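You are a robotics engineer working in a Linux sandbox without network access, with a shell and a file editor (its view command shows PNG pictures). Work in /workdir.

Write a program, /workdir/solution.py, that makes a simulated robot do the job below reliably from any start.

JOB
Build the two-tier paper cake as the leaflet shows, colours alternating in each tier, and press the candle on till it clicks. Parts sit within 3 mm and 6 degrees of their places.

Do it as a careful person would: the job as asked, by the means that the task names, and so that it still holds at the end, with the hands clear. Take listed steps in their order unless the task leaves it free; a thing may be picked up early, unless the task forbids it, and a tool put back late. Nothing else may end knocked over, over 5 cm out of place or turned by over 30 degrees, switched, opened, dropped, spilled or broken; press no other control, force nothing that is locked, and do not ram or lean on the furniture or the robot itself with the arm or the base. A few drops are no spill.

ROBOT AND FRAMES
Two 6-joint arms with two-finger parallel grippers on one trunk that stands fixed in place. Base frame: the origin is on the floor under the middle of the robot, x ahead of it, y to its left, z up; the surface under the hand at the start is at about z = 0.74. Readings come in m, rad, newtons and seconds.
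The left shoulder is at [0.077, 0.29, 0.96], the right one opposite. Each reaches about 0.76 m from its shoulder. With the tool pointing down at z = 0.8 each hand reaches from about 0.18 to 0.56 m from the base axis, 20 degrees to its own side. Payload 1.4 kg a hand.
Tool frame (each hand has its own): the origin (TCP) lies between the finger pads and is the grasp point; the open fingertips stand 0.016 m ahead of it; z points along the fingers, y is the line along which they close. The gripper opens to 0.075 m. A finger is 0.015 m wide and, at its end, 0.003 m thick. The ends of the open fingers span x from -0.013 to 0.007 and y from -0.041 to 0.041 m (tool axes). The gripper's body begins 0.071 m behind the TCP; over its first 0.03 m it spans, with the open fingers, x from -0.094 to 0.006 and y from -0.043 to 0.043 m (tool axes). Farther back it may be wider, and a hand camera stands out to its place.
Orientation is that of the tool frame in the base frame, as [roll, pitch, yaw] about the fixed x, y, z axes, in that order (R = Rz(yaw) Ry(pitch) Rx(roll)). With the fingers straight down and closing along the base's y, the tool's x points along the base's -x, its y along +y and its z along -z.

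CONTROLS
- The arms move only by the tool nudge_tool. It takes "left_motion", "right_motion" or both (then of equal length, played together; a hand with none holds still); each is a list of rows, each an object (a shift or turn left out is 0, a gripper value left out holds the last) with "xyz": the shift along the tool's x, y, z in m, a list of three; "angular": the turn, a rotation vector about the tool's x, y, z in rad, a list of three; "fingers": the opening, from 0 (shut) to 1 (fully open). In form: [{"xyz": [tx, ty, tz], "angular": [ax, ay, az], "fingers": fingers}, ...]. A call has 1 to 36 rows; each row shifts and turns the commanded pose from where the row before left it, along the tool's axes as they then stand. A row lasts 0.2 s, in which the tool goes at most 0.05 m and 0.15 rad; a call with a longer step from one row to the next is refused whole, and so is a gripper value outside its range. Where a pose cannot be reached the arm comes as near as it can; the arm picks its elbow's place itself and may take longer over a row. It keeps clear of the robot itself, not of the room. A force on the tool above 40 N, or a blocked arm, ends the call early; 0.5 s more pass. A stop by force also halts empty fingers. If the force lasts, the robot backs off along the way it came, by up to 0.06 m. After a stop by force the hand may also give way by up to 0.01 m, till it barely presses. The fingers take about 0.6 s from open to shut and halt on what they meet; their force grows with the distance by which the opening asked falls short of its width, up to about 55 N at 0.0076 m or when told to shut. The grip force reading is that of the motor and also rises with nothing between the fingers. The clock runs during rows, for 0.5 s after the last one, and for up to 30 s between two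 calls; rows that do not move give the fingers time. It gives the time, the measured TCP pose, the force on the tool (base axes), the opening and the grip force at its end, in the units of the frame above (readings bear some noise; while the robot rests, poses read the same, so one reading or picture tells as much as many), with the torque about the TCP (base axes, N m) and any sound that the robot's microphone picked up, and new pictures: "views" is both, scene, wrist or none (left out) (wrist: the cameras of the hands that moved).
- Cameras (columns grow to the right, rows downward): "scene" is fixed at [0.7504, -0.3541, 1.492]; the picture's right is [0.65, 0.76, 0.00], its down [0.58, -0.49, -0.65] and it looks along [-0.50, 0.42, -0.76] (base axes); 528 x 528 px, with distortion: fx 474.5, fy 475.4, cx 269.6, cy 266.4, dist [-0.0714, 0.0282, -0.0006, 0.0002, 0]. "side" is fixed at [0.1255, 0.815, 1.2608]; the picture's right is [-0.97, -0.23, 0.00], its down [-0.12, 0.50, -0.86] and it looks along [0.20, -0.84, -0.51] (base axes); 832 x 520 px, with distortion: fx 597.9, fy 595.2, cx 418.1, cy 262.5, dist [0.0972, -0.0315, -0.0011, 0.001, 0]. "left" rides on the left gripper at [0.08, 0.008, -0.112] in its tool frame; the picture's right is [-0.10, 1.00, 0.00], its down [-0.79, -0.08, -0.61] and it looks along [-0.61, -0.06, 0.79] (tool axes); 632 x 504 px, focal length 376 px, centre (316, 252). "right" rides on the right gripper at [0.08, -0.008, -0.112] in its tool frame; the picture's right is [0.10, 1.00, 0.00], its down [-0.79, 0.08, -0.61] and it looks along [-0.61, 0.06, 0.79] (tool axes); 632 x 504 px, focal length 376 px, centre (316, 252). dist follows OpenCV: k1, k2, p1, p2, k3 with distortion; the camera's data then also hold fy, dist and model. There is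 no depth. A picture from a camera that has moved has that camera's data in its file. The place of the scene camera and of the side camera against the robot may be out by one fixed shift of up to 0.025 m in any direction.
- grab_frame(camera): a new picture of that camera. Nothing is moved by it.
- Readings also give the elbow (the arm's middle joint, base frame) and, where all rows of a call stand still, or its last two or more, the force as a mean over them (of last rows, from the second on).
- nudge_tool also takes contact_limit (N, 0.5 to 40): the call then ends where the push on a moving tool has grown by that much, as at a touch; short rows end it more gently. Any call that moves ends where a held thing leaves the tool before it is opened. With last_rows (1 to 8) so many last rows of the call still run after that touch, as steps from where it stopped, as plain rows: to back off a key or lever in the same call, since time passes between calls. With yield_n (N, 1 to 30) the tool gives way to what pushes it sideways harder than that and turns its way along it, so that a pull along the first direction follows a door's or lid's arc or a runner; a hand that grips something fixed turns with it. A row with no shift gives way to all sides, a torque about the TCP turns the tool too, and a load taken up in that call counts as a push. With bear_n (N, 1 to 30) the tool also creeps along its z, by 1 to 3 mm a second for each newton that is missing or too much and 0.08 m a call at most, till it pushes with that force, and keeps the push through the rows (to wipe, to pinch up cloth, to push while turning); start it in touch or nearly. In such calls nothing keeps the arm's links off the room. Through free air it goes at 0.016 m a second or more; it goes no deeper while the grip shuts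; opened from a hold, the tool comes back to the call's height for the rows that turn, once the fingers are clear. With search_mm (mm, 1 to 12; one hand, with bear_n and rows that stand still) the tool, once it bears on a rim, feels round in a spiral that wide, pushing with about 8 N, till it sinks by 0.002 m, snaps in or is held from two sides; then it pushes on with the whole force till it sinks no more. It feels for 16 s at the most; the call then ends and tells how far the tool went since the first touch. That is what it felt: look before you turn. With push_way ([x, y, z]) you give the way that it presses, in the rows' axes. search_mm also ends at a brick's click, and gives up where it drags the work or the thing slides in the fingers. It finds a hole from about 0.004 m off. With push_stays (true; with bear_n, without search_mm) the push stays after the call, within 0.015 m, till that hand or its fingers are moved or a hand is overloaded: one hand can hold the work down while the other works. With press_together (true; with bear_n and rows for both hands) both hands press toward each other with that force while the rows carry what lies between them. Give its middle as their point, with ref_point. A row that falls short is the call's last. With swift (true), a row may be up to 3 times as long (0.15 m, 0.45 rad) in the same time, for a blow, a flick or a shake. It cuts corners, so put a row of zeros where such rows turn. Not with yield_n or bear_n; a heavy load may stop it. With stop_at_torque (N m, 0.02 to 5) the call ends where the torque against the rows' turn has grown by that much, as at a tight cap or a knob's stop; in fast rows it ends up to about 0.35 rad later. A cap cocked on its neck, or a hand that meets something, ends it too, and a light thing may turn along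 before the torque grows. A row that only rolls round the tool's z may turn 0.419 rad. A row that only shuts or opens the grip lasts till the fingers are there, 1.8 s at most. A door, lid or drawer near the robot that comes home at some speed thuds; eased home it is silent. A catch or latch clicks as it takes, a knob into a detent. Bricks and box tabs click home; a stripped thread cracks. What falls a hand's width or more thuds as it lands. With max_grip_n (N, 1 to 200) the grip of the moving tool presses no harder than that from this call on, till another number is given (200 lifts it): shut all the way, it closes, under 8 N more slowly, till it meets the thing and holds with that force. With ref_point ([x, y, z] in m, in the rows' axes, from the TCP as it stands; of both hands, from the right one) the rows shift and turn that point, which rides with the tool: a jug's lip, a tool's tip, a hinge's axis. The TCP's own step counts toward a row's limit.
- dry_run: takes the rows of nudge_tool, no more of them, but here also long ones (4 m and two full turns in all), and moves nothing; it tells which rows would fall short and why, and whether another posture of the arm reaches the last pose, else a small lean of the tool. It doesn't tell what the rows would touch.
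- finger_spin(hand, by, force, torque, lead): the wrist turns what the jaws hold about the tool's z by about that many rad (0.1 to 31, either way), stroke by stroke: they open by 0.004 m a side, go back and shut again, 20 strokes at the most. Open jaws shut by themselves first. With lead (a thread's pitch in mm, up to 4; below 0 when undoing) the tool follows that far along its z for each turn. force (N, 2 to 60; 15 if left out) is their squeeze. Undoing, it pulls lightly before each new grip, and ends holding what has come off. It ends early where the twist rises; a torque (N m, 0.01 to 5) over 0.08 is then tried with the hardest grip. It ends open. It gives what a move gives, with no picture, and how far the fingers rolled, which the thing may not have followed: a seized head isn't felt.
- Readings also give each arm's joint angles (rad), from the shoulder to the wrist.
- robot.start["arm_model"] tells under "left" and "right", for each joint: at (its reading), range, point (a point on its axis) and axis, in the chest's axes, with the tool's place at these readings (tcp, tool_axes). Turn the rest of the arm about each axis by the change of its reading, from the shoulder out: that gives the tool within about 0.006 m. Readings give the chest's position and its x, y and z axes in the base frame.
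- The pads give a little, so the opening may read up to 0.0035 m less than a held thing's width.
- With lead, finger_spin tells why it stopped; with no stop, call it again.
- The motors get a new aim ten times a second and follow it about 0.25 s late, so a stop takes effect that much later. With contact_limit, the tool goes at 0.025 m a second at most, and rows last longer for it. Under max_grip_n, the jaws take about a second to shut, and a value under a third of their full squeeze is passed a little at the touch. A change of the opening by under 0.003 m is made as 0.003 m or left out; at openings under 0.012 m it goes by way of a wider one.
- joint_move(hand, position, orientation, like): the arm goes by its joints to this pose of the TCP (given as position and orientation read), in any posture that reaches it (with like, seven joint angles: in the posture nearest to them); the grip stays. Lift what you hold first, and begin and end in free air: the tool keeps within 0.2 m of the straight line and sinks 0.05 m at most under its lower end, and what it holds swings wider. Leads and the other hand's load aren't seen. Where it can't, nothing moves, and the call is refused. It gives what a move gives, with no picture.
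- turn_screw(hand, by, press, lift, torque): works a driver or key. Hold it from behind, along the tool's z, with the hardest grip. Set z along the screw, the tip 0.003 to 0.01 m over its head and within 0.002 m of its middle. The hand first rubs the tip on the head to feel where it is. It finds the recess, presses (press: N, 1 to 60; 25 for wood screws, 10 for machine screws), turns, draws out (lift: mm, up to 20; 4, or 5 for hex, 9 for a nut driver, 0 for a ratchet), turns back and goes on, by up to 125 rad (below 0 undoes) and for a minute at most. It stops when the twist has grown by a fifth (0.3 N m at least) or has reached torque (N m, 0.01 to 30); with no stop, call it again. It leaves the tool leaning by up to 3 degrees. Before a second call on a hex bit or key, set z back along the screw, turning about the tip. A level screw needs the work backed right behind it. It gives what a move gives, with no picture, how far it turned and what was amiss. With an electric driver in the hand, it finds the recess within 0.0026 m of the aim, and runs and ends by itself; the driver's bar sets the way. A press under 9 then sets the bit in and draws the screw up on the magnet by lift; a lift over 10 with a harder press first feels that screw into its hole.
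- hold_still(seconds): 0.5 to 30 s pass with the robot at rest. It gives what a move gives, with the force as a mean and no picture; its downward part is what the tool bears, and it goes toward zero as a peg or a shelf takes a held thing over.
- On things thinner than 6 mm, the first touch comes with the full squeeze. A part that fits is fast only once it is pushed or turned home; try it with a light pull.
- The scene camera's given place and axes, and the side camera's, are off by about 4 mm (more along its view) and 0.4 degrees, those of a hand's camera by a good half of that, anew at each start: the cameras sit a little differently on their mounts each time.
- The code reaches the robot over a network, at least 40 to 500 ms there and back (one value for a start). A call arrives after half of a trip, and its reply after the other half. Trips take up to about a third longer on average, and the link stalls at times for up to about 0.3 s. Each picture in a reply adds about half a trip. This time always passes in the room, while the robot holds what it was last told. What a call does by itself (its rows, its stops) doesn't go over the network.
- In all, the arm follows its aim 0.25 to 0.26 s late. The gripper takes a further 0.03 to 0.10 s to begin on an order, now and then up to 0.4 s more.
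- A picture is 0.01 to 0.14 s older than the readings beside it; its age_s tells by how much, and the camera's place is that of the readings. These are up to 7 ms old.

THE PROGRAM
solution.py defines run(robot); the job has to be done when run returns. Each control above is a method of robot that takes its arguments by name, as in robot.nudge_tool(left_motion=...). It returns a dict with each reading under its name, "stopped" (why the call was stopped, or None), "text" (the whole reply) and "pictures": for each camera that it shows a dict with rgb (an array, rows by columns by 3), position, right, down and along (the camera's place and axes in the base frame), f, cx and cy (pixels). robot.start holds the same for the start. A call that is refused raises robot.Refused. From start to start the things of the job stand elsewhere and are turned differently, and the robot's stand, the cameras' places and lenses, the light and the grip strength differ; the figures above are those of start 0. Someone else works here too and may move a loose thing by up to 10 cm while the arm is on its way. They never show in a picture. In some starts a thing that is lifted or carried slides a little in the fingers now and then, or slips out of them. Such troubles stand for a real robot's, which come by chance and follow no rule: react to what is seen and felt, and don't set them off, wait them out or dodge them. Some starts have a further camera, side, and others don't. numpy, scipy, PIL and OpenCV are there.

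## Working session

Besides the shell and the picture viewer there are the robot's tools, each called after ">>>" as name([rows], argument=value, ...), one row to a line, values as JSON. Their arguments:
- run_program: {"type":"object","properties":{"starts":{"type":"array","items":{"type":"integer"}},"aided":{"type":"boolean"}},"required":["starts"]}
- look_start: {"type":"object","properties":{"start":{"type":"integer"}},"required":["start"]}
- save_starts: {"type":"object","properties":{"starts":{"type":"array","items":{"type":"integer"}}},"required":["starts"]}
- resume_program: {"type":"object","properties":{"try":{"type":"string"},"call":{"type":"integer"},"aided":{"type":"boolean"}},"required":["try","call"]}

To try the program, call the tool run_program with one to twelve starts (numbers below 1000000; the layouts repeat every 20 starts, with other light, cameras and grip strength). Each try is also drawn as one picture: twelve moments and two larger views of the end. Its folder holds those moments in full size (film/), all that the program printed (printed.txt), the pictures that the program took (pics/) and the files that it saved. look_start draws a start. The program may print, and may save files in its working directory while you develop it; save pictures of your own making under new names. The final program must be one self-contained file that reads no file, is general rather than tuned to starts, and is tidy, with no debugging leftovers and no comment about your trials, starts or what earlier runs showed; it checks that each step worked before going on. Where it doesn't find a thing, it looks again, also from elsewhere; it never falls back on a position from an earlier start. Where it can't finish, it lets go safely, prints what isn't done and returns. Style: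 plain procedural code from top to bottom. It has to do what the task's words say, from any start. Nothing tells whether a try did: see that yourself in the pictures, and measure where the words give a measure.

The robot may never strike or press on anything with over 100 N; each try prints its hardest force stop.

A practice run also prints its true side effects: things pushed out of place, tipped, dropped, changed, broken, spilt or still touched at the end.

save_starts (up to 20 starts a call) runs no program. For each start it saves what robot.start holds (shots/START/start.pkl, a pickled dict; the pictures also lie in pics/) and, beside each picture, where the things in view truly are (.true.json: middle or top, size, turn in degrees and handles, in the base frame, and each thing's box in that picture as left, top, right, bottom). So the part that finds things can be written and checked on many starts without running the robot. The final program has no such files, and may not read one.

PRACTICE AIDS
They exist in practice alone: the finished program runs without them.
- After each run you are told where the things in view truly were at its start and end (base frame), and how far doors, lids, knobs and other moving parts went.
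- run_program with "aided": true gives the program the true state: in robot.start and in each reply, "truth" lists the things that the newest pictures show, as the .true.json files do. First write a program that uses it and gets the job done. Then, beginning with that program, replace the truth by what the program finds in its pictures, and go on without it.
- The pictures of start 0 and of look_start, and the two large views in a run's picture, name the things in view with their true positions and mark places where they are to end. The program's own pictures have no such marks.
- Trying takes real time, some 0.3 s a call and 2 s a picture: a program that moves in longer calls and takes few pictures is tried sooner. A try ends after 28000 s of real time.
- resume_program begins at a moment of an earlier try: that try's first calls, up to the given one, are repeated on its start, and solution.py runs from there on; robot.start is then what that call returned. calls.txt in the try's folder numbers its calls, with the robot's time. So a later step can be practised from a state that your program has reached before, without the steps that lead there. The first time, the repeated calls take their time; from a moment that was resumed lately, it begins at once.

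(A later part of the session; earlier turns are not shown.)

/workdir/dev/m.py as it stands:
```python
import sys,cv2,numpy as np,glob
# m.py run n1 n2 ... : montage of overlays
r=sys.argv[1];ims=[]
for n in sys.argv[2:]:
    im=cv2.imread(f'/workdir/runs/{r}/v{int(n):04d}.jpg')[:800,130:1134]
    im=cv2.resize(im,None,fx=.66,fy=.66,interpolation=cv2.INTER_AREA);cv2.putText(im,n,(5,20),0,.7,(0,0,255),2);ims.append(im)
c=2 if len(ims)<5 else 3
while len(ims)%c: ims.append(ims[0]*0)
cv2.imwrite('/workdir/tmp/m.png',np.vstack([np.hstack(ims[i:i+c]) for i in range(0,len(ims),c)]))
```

```bash
cd /workdir && export OMP_NUM_THREADS=1; python3 dev/ev.py 028 | sed 's/tilt 0//g; s/leant 0//; s/stop \[\]//; s/reach \[\]//; s/heard \[[^]]*\]//' | cut -c1-220;  grep -v " dry " runs/028_start148/trace.txt | tail -42 | cut -c1-150 | grep -v "^ *\(File\|~\|\^\)" | head -24; python3 dev/m.py 028_start148 $(ls runs/028_start148/v*.jpg | tail -4 | sed 's/.*v0*//; s/.jpg//')
```

```text
028_start141  large 8/8 max 1.6mm 0.7deg  small 6/6 max 2.2mm 1.8deg  phase -0.1 | plans 17 relay 1 insp 3 trim 2 unseat 0 turn []  nopick [] slip []    est 1.6/1.6  [] OK
028_start142  large 8/8 max 1.5mm 1.0deg  small 6/6 max 2.0mm 1.7deg  phase -0.7 | plans 16 relay 0 insp 3 trim 0 unseat 0 turn []  nopick [] slip []    est 1.5/1.3  [] OK
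028_start143  large 8/8 max 2.0mm 1.4deg  small 6/6 max 1.6mm 1.3deg  phase 0.7 | plans 17 relay 0 insp 4 trim 2 unseat 0 turn []  nopick ['529'] slip []    est 1.4/1.2  [] OK
028_start146  large 8/8 max 1.5mm 0.9deg  small 6/6 max 2.2mm 1.8deg  phase -0.7 | plans 16 relay 0 insp 3 trim 0 unseat 0 turn []  nopick [] slip []    est 1.3/1.8  [] OK
028_start147  large 8/8 max 1.2mm 0.7deg  small 6/6 max 0.9mm 1.9deg  phase 0.4 | plans 16 relay 0 insp 3 trim 0 unseat 0 turn []  nopick [] slip []    est 1.4/1.6  [] OK
028_start148  large 8/8 max 0.9mm 0.4deg  small 2/6 max 1.2mm 0.8deg  phase -0.2 | plans 12 relay 0 insp 1 trim 0 unseat 0 turn []  nopick [] slip []    est 1.3/1.0  [] 
028_start149  large 8/8 max 1.8mm 0.5deg  small 6/6 max 2.5mm 1.2deg  phase -0.7 | plans 17 relay 1 insp 3 trim 3 unseat 0 turn []  nopick [] slip []    est 1.5/1.3  [] OK
028_start150  large 8/8 max 1.4mm 1.1deg  small 6/6 max 2.2mm 1.2deg  phase 1.3 | plans 17 relay 0 insp 3 trim 0 unseat 0 turn []  nopick ['71'] slip []    est 1.6/0.8  [] OK
028_start153  large 8/8 max 1.8mm 0.6deg  small 6/6 max 1.7mm 1.4deg  phase -0.1 | plans 21 relay 3 insp 5 trim 1 unseat 0 turn ['-6.4', '-0.1']  nopick ['389', '694'] slip []    est 1.5/1.2  [] OK
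028_start154  large 8/8 max 2.1mm 1.5deg  small 6/6 max 1.9mm 1.4deg  phase -0.1 | plans 16 relay 0 insp 4 trim 1 unseat 0 turn ['3.7', '0.3']  nopick [] slip []    est 1.4/1.0  [] OK
 402  828.6 look left 0:0.85 5:0.75 9:0.76 10:0.51 11:0.80 13:0.78 14:0.76 15:0.85 
 403  832.1 glide z813 [ 0.3  0.2  1.2 -0.4  0.1 -0.2] F [-0.9, 1.8, 0.1] gap 33.0
 404  832.1 look left 0:0.83 5:0.72 13:0.81 14:0.81 
 405  835.1 glide z796 [ 0.4 -0.7  0.7 -0.2 -0.   0.1] F [1.6, -0.9, -1.1] gap 33.0
 406  835.1 look left 0:0.82 5:0.67 13:0.79 
 406  835.1 settle True 0 [-0.2 -0.5  0.7 -0.2 -0.1  0.1]
 408  838.9 look left 0:0.83 5:0.65 13:0.80 held [29.5  0.2 56.7] [ -0.1 171.   -0.3]
 408  838.9 Traceback (most recent call last):
    try: _run(spy)
    trouble = build()
    carry(way)
    _carry(way);seated_line()
    elif not pick_up(way):
    ok=_pick_up(way);P('PICK',ok,'gap %.1f'%gap_now(way['hand']),state['reply'][way['hand']+'_grasp_force']);return ok
    look_holding(hand)
    follow_held(look(hand), held_by(hand))
    remember_looks(view, part)
    slopes = slopes_at(view, points[None])[0]
    return np.dstack([cv2.remap(half, pixels, None, cv2.INTER_LINEAR) for half in np.dsplit(view["slopes"], 2)])
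cv2.error: OpenCV(4.12.0) /io/opencv/modules/imgproc/src/imgwarp.cpp:1703: error: (-215:Assertion failed) !_map1.empty() in function 'remap'
```

View /workdir/tmp/m.png

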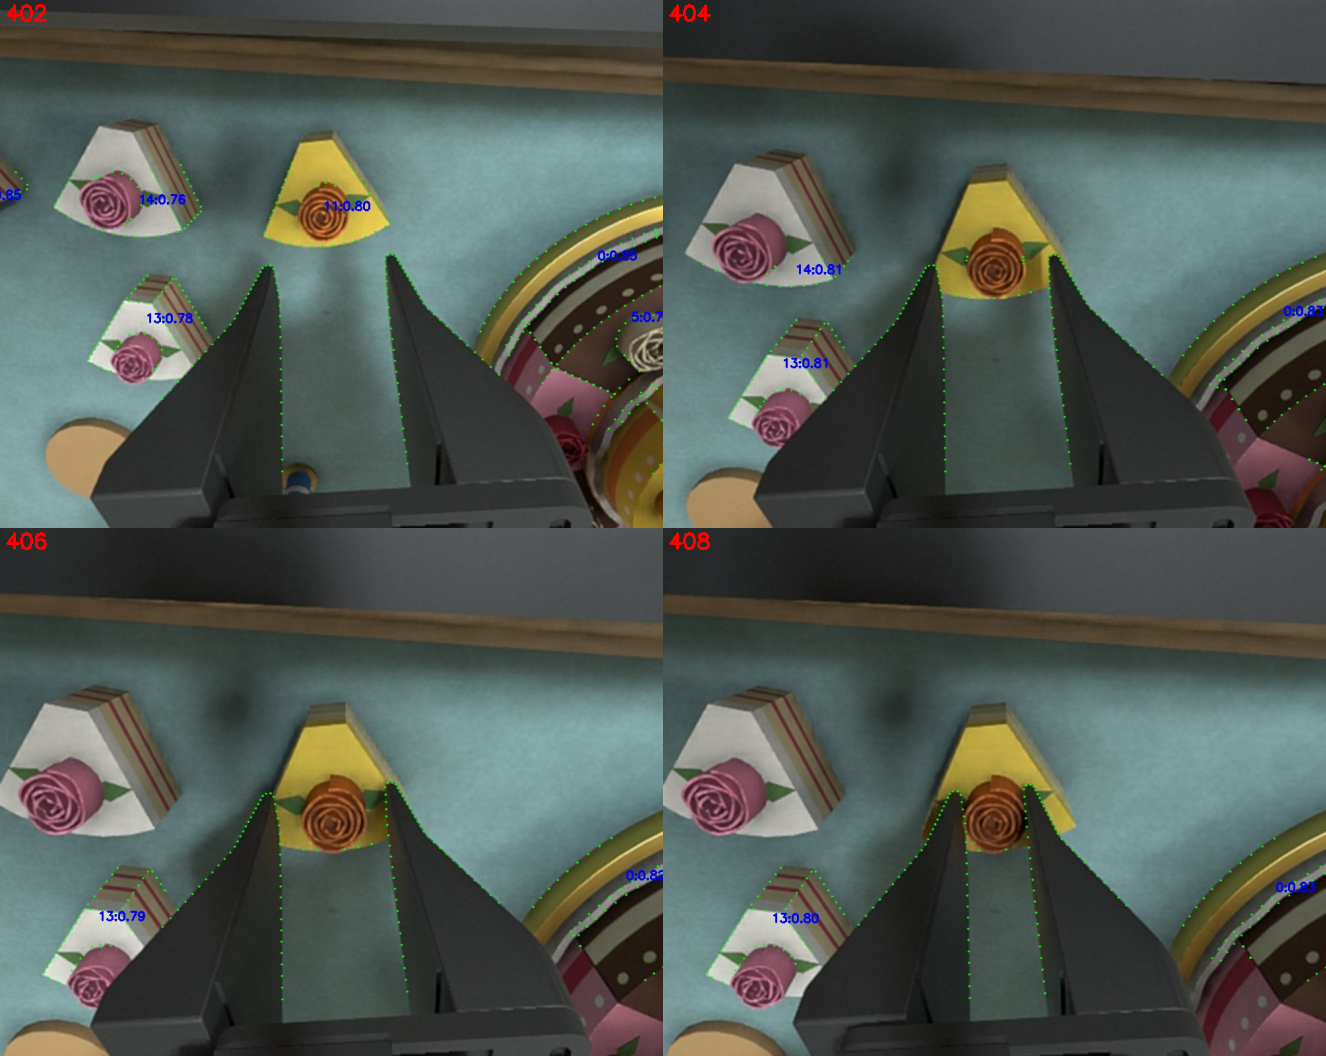

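```bash
cd /workdir; wc -l src/*; cat src/p1*.py src/p2*.py
```

```text
   79 src/p1_geometry.py
  180 src/p2_models.py
  124 src/p3_arms.py
  556 src/p4_vision.py
  211 src/p5_motion.py
  164 src/p6_plan.py
  527 src/p7_job.py
 1841 total
"""Build the two-tier paper cake and press the candle on.

The hand cameras fit outline models of the parts. One Kalman filter holds the poses of the
parts together with the errors of both arms, so every picture also calibrates the arm.
Lengths are in millimetres and angles in radians.
"""
import cv2
import numpy as np
from numpy.linalg import inv, norm
from scipy.optimize import linear_sum_assignment
from scipy.spatial.transform import Rotation

HANDS = ("left", "right")
UP = np.array([0.0, 0.0, 1.0])
NONE = np.zeros(3)
DEGREE = np.pi / 180
TRAY_HEIGHT = 745.0

state = {}


# ---------------------------------------------------------------- frames

def rotation(vector):
    return cv2.Rodrigues(np.array(vector, float))[0]


def rotation_vector(matrix):
    return Rotation.from_matrix(matrix[:3, :3]).as_rotvec()


def frame(place=NONE, turn=NONE):
    pose = np.eye(4)
    pose[:3, :3] = rotation(turn) if np.ndim(turn) == 1 else turn
    pose[:3, 3] = place
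    return pose


def shifted(pose, shift):
    return frame(shift) @ pose


def carried(pose, points):
    return np.asarray(points) @ pose[:3, :3].T + pose[:3, 3]


def skew(v):
    return np.array([[0, -v[2], v[1]], [v[2], 0, -v[0]], [-v[1], v[0], 0]])


def adjoint(pose):
    """Map a small shift and turn in the axes of pose to a twist about the base origin."""
    matrix = np.zeros((6, 6))
    matrix[:3, :3] = matrix[3:, 3:] = pose[:3, :3]
    matrix[:3, 3:] = skew(pose[:3, 3]) @ pose[:3, :3]
    return matrix


def angle_about(axis, a, b):
    return np.arctan2(axis @ skew(a) @ b, a @ b - (a @ axis) * (b @ axis))


def wrapped(angle):
    return (angle + np.pi) % (2 * np.pi) - np.pi


def heading(pose):
    return np.arctan2(pose[1, 0], pose[0, 0])


def tilt(pose):
    return np.arccos(np.clip(pose[2, 2], -1, 1))


def between(a, b, share):
    turn = rotation_vector(a[:3, :3].T @ b[:3, :3])
    return frame(a[:3, 3] + share * (b[:3, 3] - a[:3, 3]), a[:3, :3] @ rotation(share * turn))


# ---------------------------------------------------------------- models of the parts

# log(R/G), log(B/G) and log(G) against the tray's teal, then the spread of each
COLOURS = {
    "any": (0.00, 0.00, 0.00, 9.0, 9.0, 9.0),
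    "teal": (0.00, 0.00, -0.10, 0.06, 0.06, 0.6),
    "gold": (0.45, -0.77, -0.35, 0.10, 0.14, 0.8),
    "paper": (0.23, -0.05, 0.05, 0.09, 0.11, 0.6),
    "tube": (0.23, -0.08, -0.30, 0.10, 0.14, 0.7),
    "wood": (0.40, -0.35, -0.40, 0.13, 0.18, 0.8),
    "blue": (-0.25, 0.37, -0.65, 0.16, 0.11, 0.8),
    "wax": (-0.03, 0.22, -0.45, 0.22, 0.13, 0.8),
    "flame": (0.70, -1.10, -0.45, 0.14, 0.30, 0.8),
    "finger": (0.22, -0.05, -1.60, 0.16, 0.16, 0.6),
    "pink": (0.61, 0.13, -0.25, 0.12, 0.07, 0.7),
    "pink rose": (1.30, 0.28, -1.60, 0.30, 0.16, 0.8),
    "brown": (0.55, -0.20, -0.95, 0.09, 0.08, 0.6),
    "brown rose": (0.30, -0.18, -0.40, 0.10, 0.09, 0.7),
    "yellow": (0.37, -0.90, -0.05, 0.08, 0.16, 0.65),
    "yellow rose": (0.85, -0.69, -0.90, 0.18, 0.20, 0.7),
    "white": (0.24, -0.03, 0.05, 0.07, 0.06, 0.6),
    "white rose": (0.76, 0.20, -0.90, 0.18, 0.10, 0.7),
}
COLOUR_TABLE = np.array(list(COLOURS.values()), np.float32)
COLOUR = {name: index for index, name in enumerate(COLOURS)}


def line(a, b, count, inward, facing, colour):
    """Outline samples: point, tangent, way into the coloured face, face normal, colour."""
    a, b = np.array(a, float), np.array(b, float)
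    return [np.r_[a + (i + 0.5) / count * (b - a), (b - a) / norm(b - a), inward, facing, COLOUR[colour]]
            for i in range(count)]


def spokes(count, half=np.pi):
    angles = ((np.arange(count) + 0.5) / count * 2 - 1) * half
    return np.c_[np.cos(angles), np.sin(angles), np.zeros(count)]


def circle(radius, z, count, inward, facing, colour, x=0.0, half=np.pi):
    """As line; inward is (radial, upward) and facing is radial."""
    return [np.r_[radius * out + (x, 0, z), skew(UP) @ out, inward[0] * out + inward[1] * UP,
                  facing * out, COLOUR[colour]] for out in spokes(count, half)]


def patch(radii, z, count, colour, x=0.0, half=np.pi, sign=1):
    """Samples of a level face: point and colour; a negative colour must be absent there."""
    return [np.r_[radius * out + (x, 0, z), sign * COLOUR[colour]]
            for radius in radii for out in spokes(count, half)]


def prism(corners, low, high):
    """A convex solid as planes: outward normal and offset."""
    corners = np.array(corners, float)[:, :2]
    sides = np.roll(corners, -1, 0) - corners
    normals = np.c_[sides[:, 1], -sides[:, 0]] / norm(sides, axis=1)[:, None]
    walls = np.c_[normals, np.zeros(len(corners)), (normals * corners).sum(1)]
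    return np.vstack([walls, (0, 0, 1, high), (0, 0, -1, -low)])


def cylinder(radius, low, high, x=0.0, count=12):
    return prism(radius * spokes(count) + (x, 0, 0), low, high)


def wedge_model(colour, tip, corner, radius, height, rose_x):
    rose, rose_top = colour + " rose", height + 13.7
    bend = ((radius - corner[0]) ** 2 + corner[1] ** 2) / (2 * (radius - corner[0]))
    half, count = np.arcsin(corner[1] / bend), round(radius / 4.3)
    edges = circle(bend, height, count, (-1, 0), 0, colour, radius - bend, half)
    edges += line((tip[0], -tip[1], height), (*tip, height), 3, (1, 0, 0), NONE, colour)
    edges += circle(9.3, height, 16, (0, 1), 1, rose, rose_x)
    faces = patch([3], rose_top, 4, rose, rose_x) + patch([6.5], rose_top, 8, rose, rose_x)
    faces += patch([radius + 5], height, 5, colour, half=0.35, sign=-1)
    for side in (-1, 1):
        a, b = np.array([tip[0], side * tip[1], 0]), np.array([corner[0], side * corner[1], 0])
        out = side * skew(UP) @ (b - a) / norm(b - a)
        top = height * UP
        edges += line(a + top, b + top, count, -out, NONE, colour) + line(a, b, count, UP, out, "any")
        for foot in (a, b):
            edges += line(foot, foot + top, 6, (0.6 * radius, 0, 0) - foot, NONE, "any")
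        for share in np.linspace(0.1, 0.92, 8):
            point = a + share * (b - a) + top
            faces += [np.r_[point - 3.5 * out, COLOUR[colour]], np.r_[point + 4 * out, -COLOUR[colour]]]
    outline = np.vstack([(*tip, 0), (tip[0], -tip[1], 0),
                         bend * spokes(5, half * 1.25) + (radius - bend, 0, 0)])
    return {"edges": np.array(edges), "faces": np.array(faces), "round": False,
            "posts": [(rose_x, 9.3, height + 2, rose_top - 2, 3, rose)],
            "solids": [prism(outline, 0, height), cylinder(9, height, rose_top, rose_x)],
            "bulk": np.array([(rose_x, 9, rose_top), (0.67 * radius, 1.15 * corner[1], height - 4),
                              (0.33 * radius, 18, height - 4)]),
            "middle": np.array([(tip[0] + radius) / 2, 0, height / 2]), "size": radius * 0.53,
            "grip": np.array([rose_x, 0, height + 2.5]), "width": 18.0, "height": height,
            "aside": 2 + radius / 10, "rise": 60.0}


def plate_model(radius, floor, rim, hub, hub_top):
    inner, outer, rim_top = rim
    count = round(radius * 1.25)
    edges = circle(radius, 0, count, (0, 1), 1, "any")
    edges += circle(outer, rim_top, count, (-1, 0), 0, "paper") + circle(inner, rim_top, count, (1, 0), 0, "paper")
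    edges += circle(inner, floor, count, (-1, 0), -1, "gold")
    edges += circle(hub, hub_top, 20, (-1, 0), 0, "paper") + circle(hub, floor, 20, (1, 0), 1, "gold")
    faces = patch([inner * 0.6, inner - 7], floor, 20, "gold") + patch([hub - 3.5], hub_top, 6, "paper")
    faces += patch([radius + 8], 0, 20, "gold", sign=-1)
    return {"edges": np.array(edges), "faces": np.array(faces), "round": True,
            "posts": [(0, hub, floor, hub_top, 10, "tube")],
            "solids": [cylinder(hub, floor, hub_top), cylinder(radius - 0.5, 0, floor - 0.5, count=24)],
            "bulk": np.array([(0, radius, rim_top), (0, hub, hub_top)]),
            "middle": np.array([0, 0, floor]), "size": radius, "floor": floor, "rim": rim_top, "hub": hub_top}


def drum_model():
    model = plate_model(96.6, 12.1, (86.7, 90.4, 18.9), 12.5, 52.3)
    model["posts"] += [(0, 4, 52.3, 103, 12, "wood"), (0, 4, 104, 113, 6, "wood")]
    model["solids"].append(cylinder(4, 52.3, 118))
    return {**model, "bulk": np.vstack([model["bulk"], (0, 4, 118)])}


def board_model():
    model = plate_model(56.2, 3.0, (52.4, 55.8, 8.9), 10.55, 50.6)
    model["edges"] = np.vstack([model["edges"], circle(4.4, 50.6, 12, (1, 0), 0, "paper")])
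    return {**model, "grip": np.array([0, 0, 32.0]), "width": 21.1, "aside": 0.0, "rise": 78.0, "hover": 14.0,
            "stub": 8.0}


def candle_model():
    edges = circle(11, 0, 20, (0, 1), 1, "any") + circle(11, 3.85, 20, (-1, 0), -1, "gold")
    edges += circle(7.4, 3.85, 16, (0, 1), 1, "blue") + circle(7.4, 45.1, 16, (-1, 0), 0, "blue")
    edges += circle(7.5, 15, 14, (0, -1), 1, "blue") + circle(7.5, 37.5, 14, (0, 1), 1, "blue")
    faces = sum((patch([4], z, 4, "wax") for z in (10, 18, 26, 34)), []) + patch([4], 41, 6, "blue")
    faces += patch([1], 58, 3, "flame") + patch([14], 4, 8, "blue", sign=-1)
    return {"edges": np.array(edges), "faces": np.array(faces), "round": True,
            "posts": [(0, 7.4, 3.85, 45.1, 16, "wax"), (0, 4.1, 53, 58, 3, "flame")],
            "solids": [cylinder(7.4, 3.85, 45.1), cylinder(4, 45.1, 67), cylinder(11, 0, 3.85)],
            "bulk": np.array([(0, 11, 67)]),
            "middle": np.array([0, 0, 25.0]), "size": 14.0, "grip": np.array([0, 0, 7.0]), "width": 14.8,
            "aside": 0.0, "rise": 42.0, "hover": 28.0}


def finger_model(side):
    inward = np.array([0, -side, 0])
    edges = line((6.8, side * 2.7, 15.8), (6.8, side * 7.5, -11.2), 12, inward, NONE, "finger")
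    edges += line((6.8, side * 7.5, -11.2), (6.8, side * 19, -38.7), 11, inward, NONE, "finger")
    edges += line((6.8, 0, 15.8), (6.8, side * 2.7, 15.8), 2, -UP, NONE, "finger")
    edges += line((6.8, 0, 15.8), (-5.8, 0, 15.8), 5, -inward, NONE, "finger")
    edges += line((-5.8, 0, 15.8), (-40.1, side * 1.5, -24.2), 16, -inward, NONE, "finger")
    return {"edges": np.array(edges), "posts": [], "middle": NONE}


def gripper_solids(gap):
    """The fingers and the body of the gripper, in the tool frame."""
    solids = [np.array([(1, 0, 0, 7), (-1, 0, 0, 94), (0, 1, 0, 48), (0, -1, 0, 48), (0, 0, 1, -58), (0, 0, -1, 200)])]
    for side in (-1, 1):
        for thick, slope, low, high in ((5.6, 0.18, -11.5, 16), (2.8, 0.42, -60, -11.5)):
            planes = np.array([(1, 0, 0, 7), (-1, 0, 0.95, 22), (0, 0, 1, high), (0, 0, -1, -low),
                               (0, -side, 0, -gap / 2), (0, side, slope, gap / 2 + thick)])
            solids.append(planes / norm(planes[:, :3], axis=1)[:, None])
    return solids


def gripper_points(gap):
    """Points all over the fingers, the gripper's body and the camera, in the tool frame."""
    points = [(x, y, z) for x in np.linspace(-94, 7, 11) for y in np.linspace(-48, 48, 11) for z in (-71, -105)]
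    points += [(x, y, z) for x in np.linspace(15, 110, 10) for y in np.linspace(-32, 32, 7)
               for z in (-112 + 0.7 * max(min(x, 95) - 70, 0), -135)]
    for z in np.linspace(16, -68, 11):
        thick = max(5.6 - 0.18 * z, 2.8 - 0.42 * z)
        points += [(x, side * (gap / 2 + y), z) for x in np.linspace(0.95 * z - 22, 7, int(3 + (16 - z) / 9))
                   for y in (0, thick / 2, thick) for side in (-1, 1)]
    return np.array(points)


MODELS = {"drum": drum_model(), "board": board_model(), "candle": candle_model(),
          "finger+": finger_model(1), "finger-": finger_model(-1)}
LARGE, SMALL = ("pink", "brown"), ("yellow", "white")
MODELS.update({name: wedge_model(name, (12.2, 5.07), (78.55, 32.59), 85, 39.7, 68.9) for name in LARGE})
MODELS.update({name: wedge_model(name, (11.6, 6.06), (45.27, 25.47), 52, 31.7, 36.3) for name in SMALL})
KIT = ["drum"] + 4 * ["pink"] + 4 * ["brown"] + ["board"] + 3 * ["yellow"] + 3 * ["white"] + ["candle"]
```

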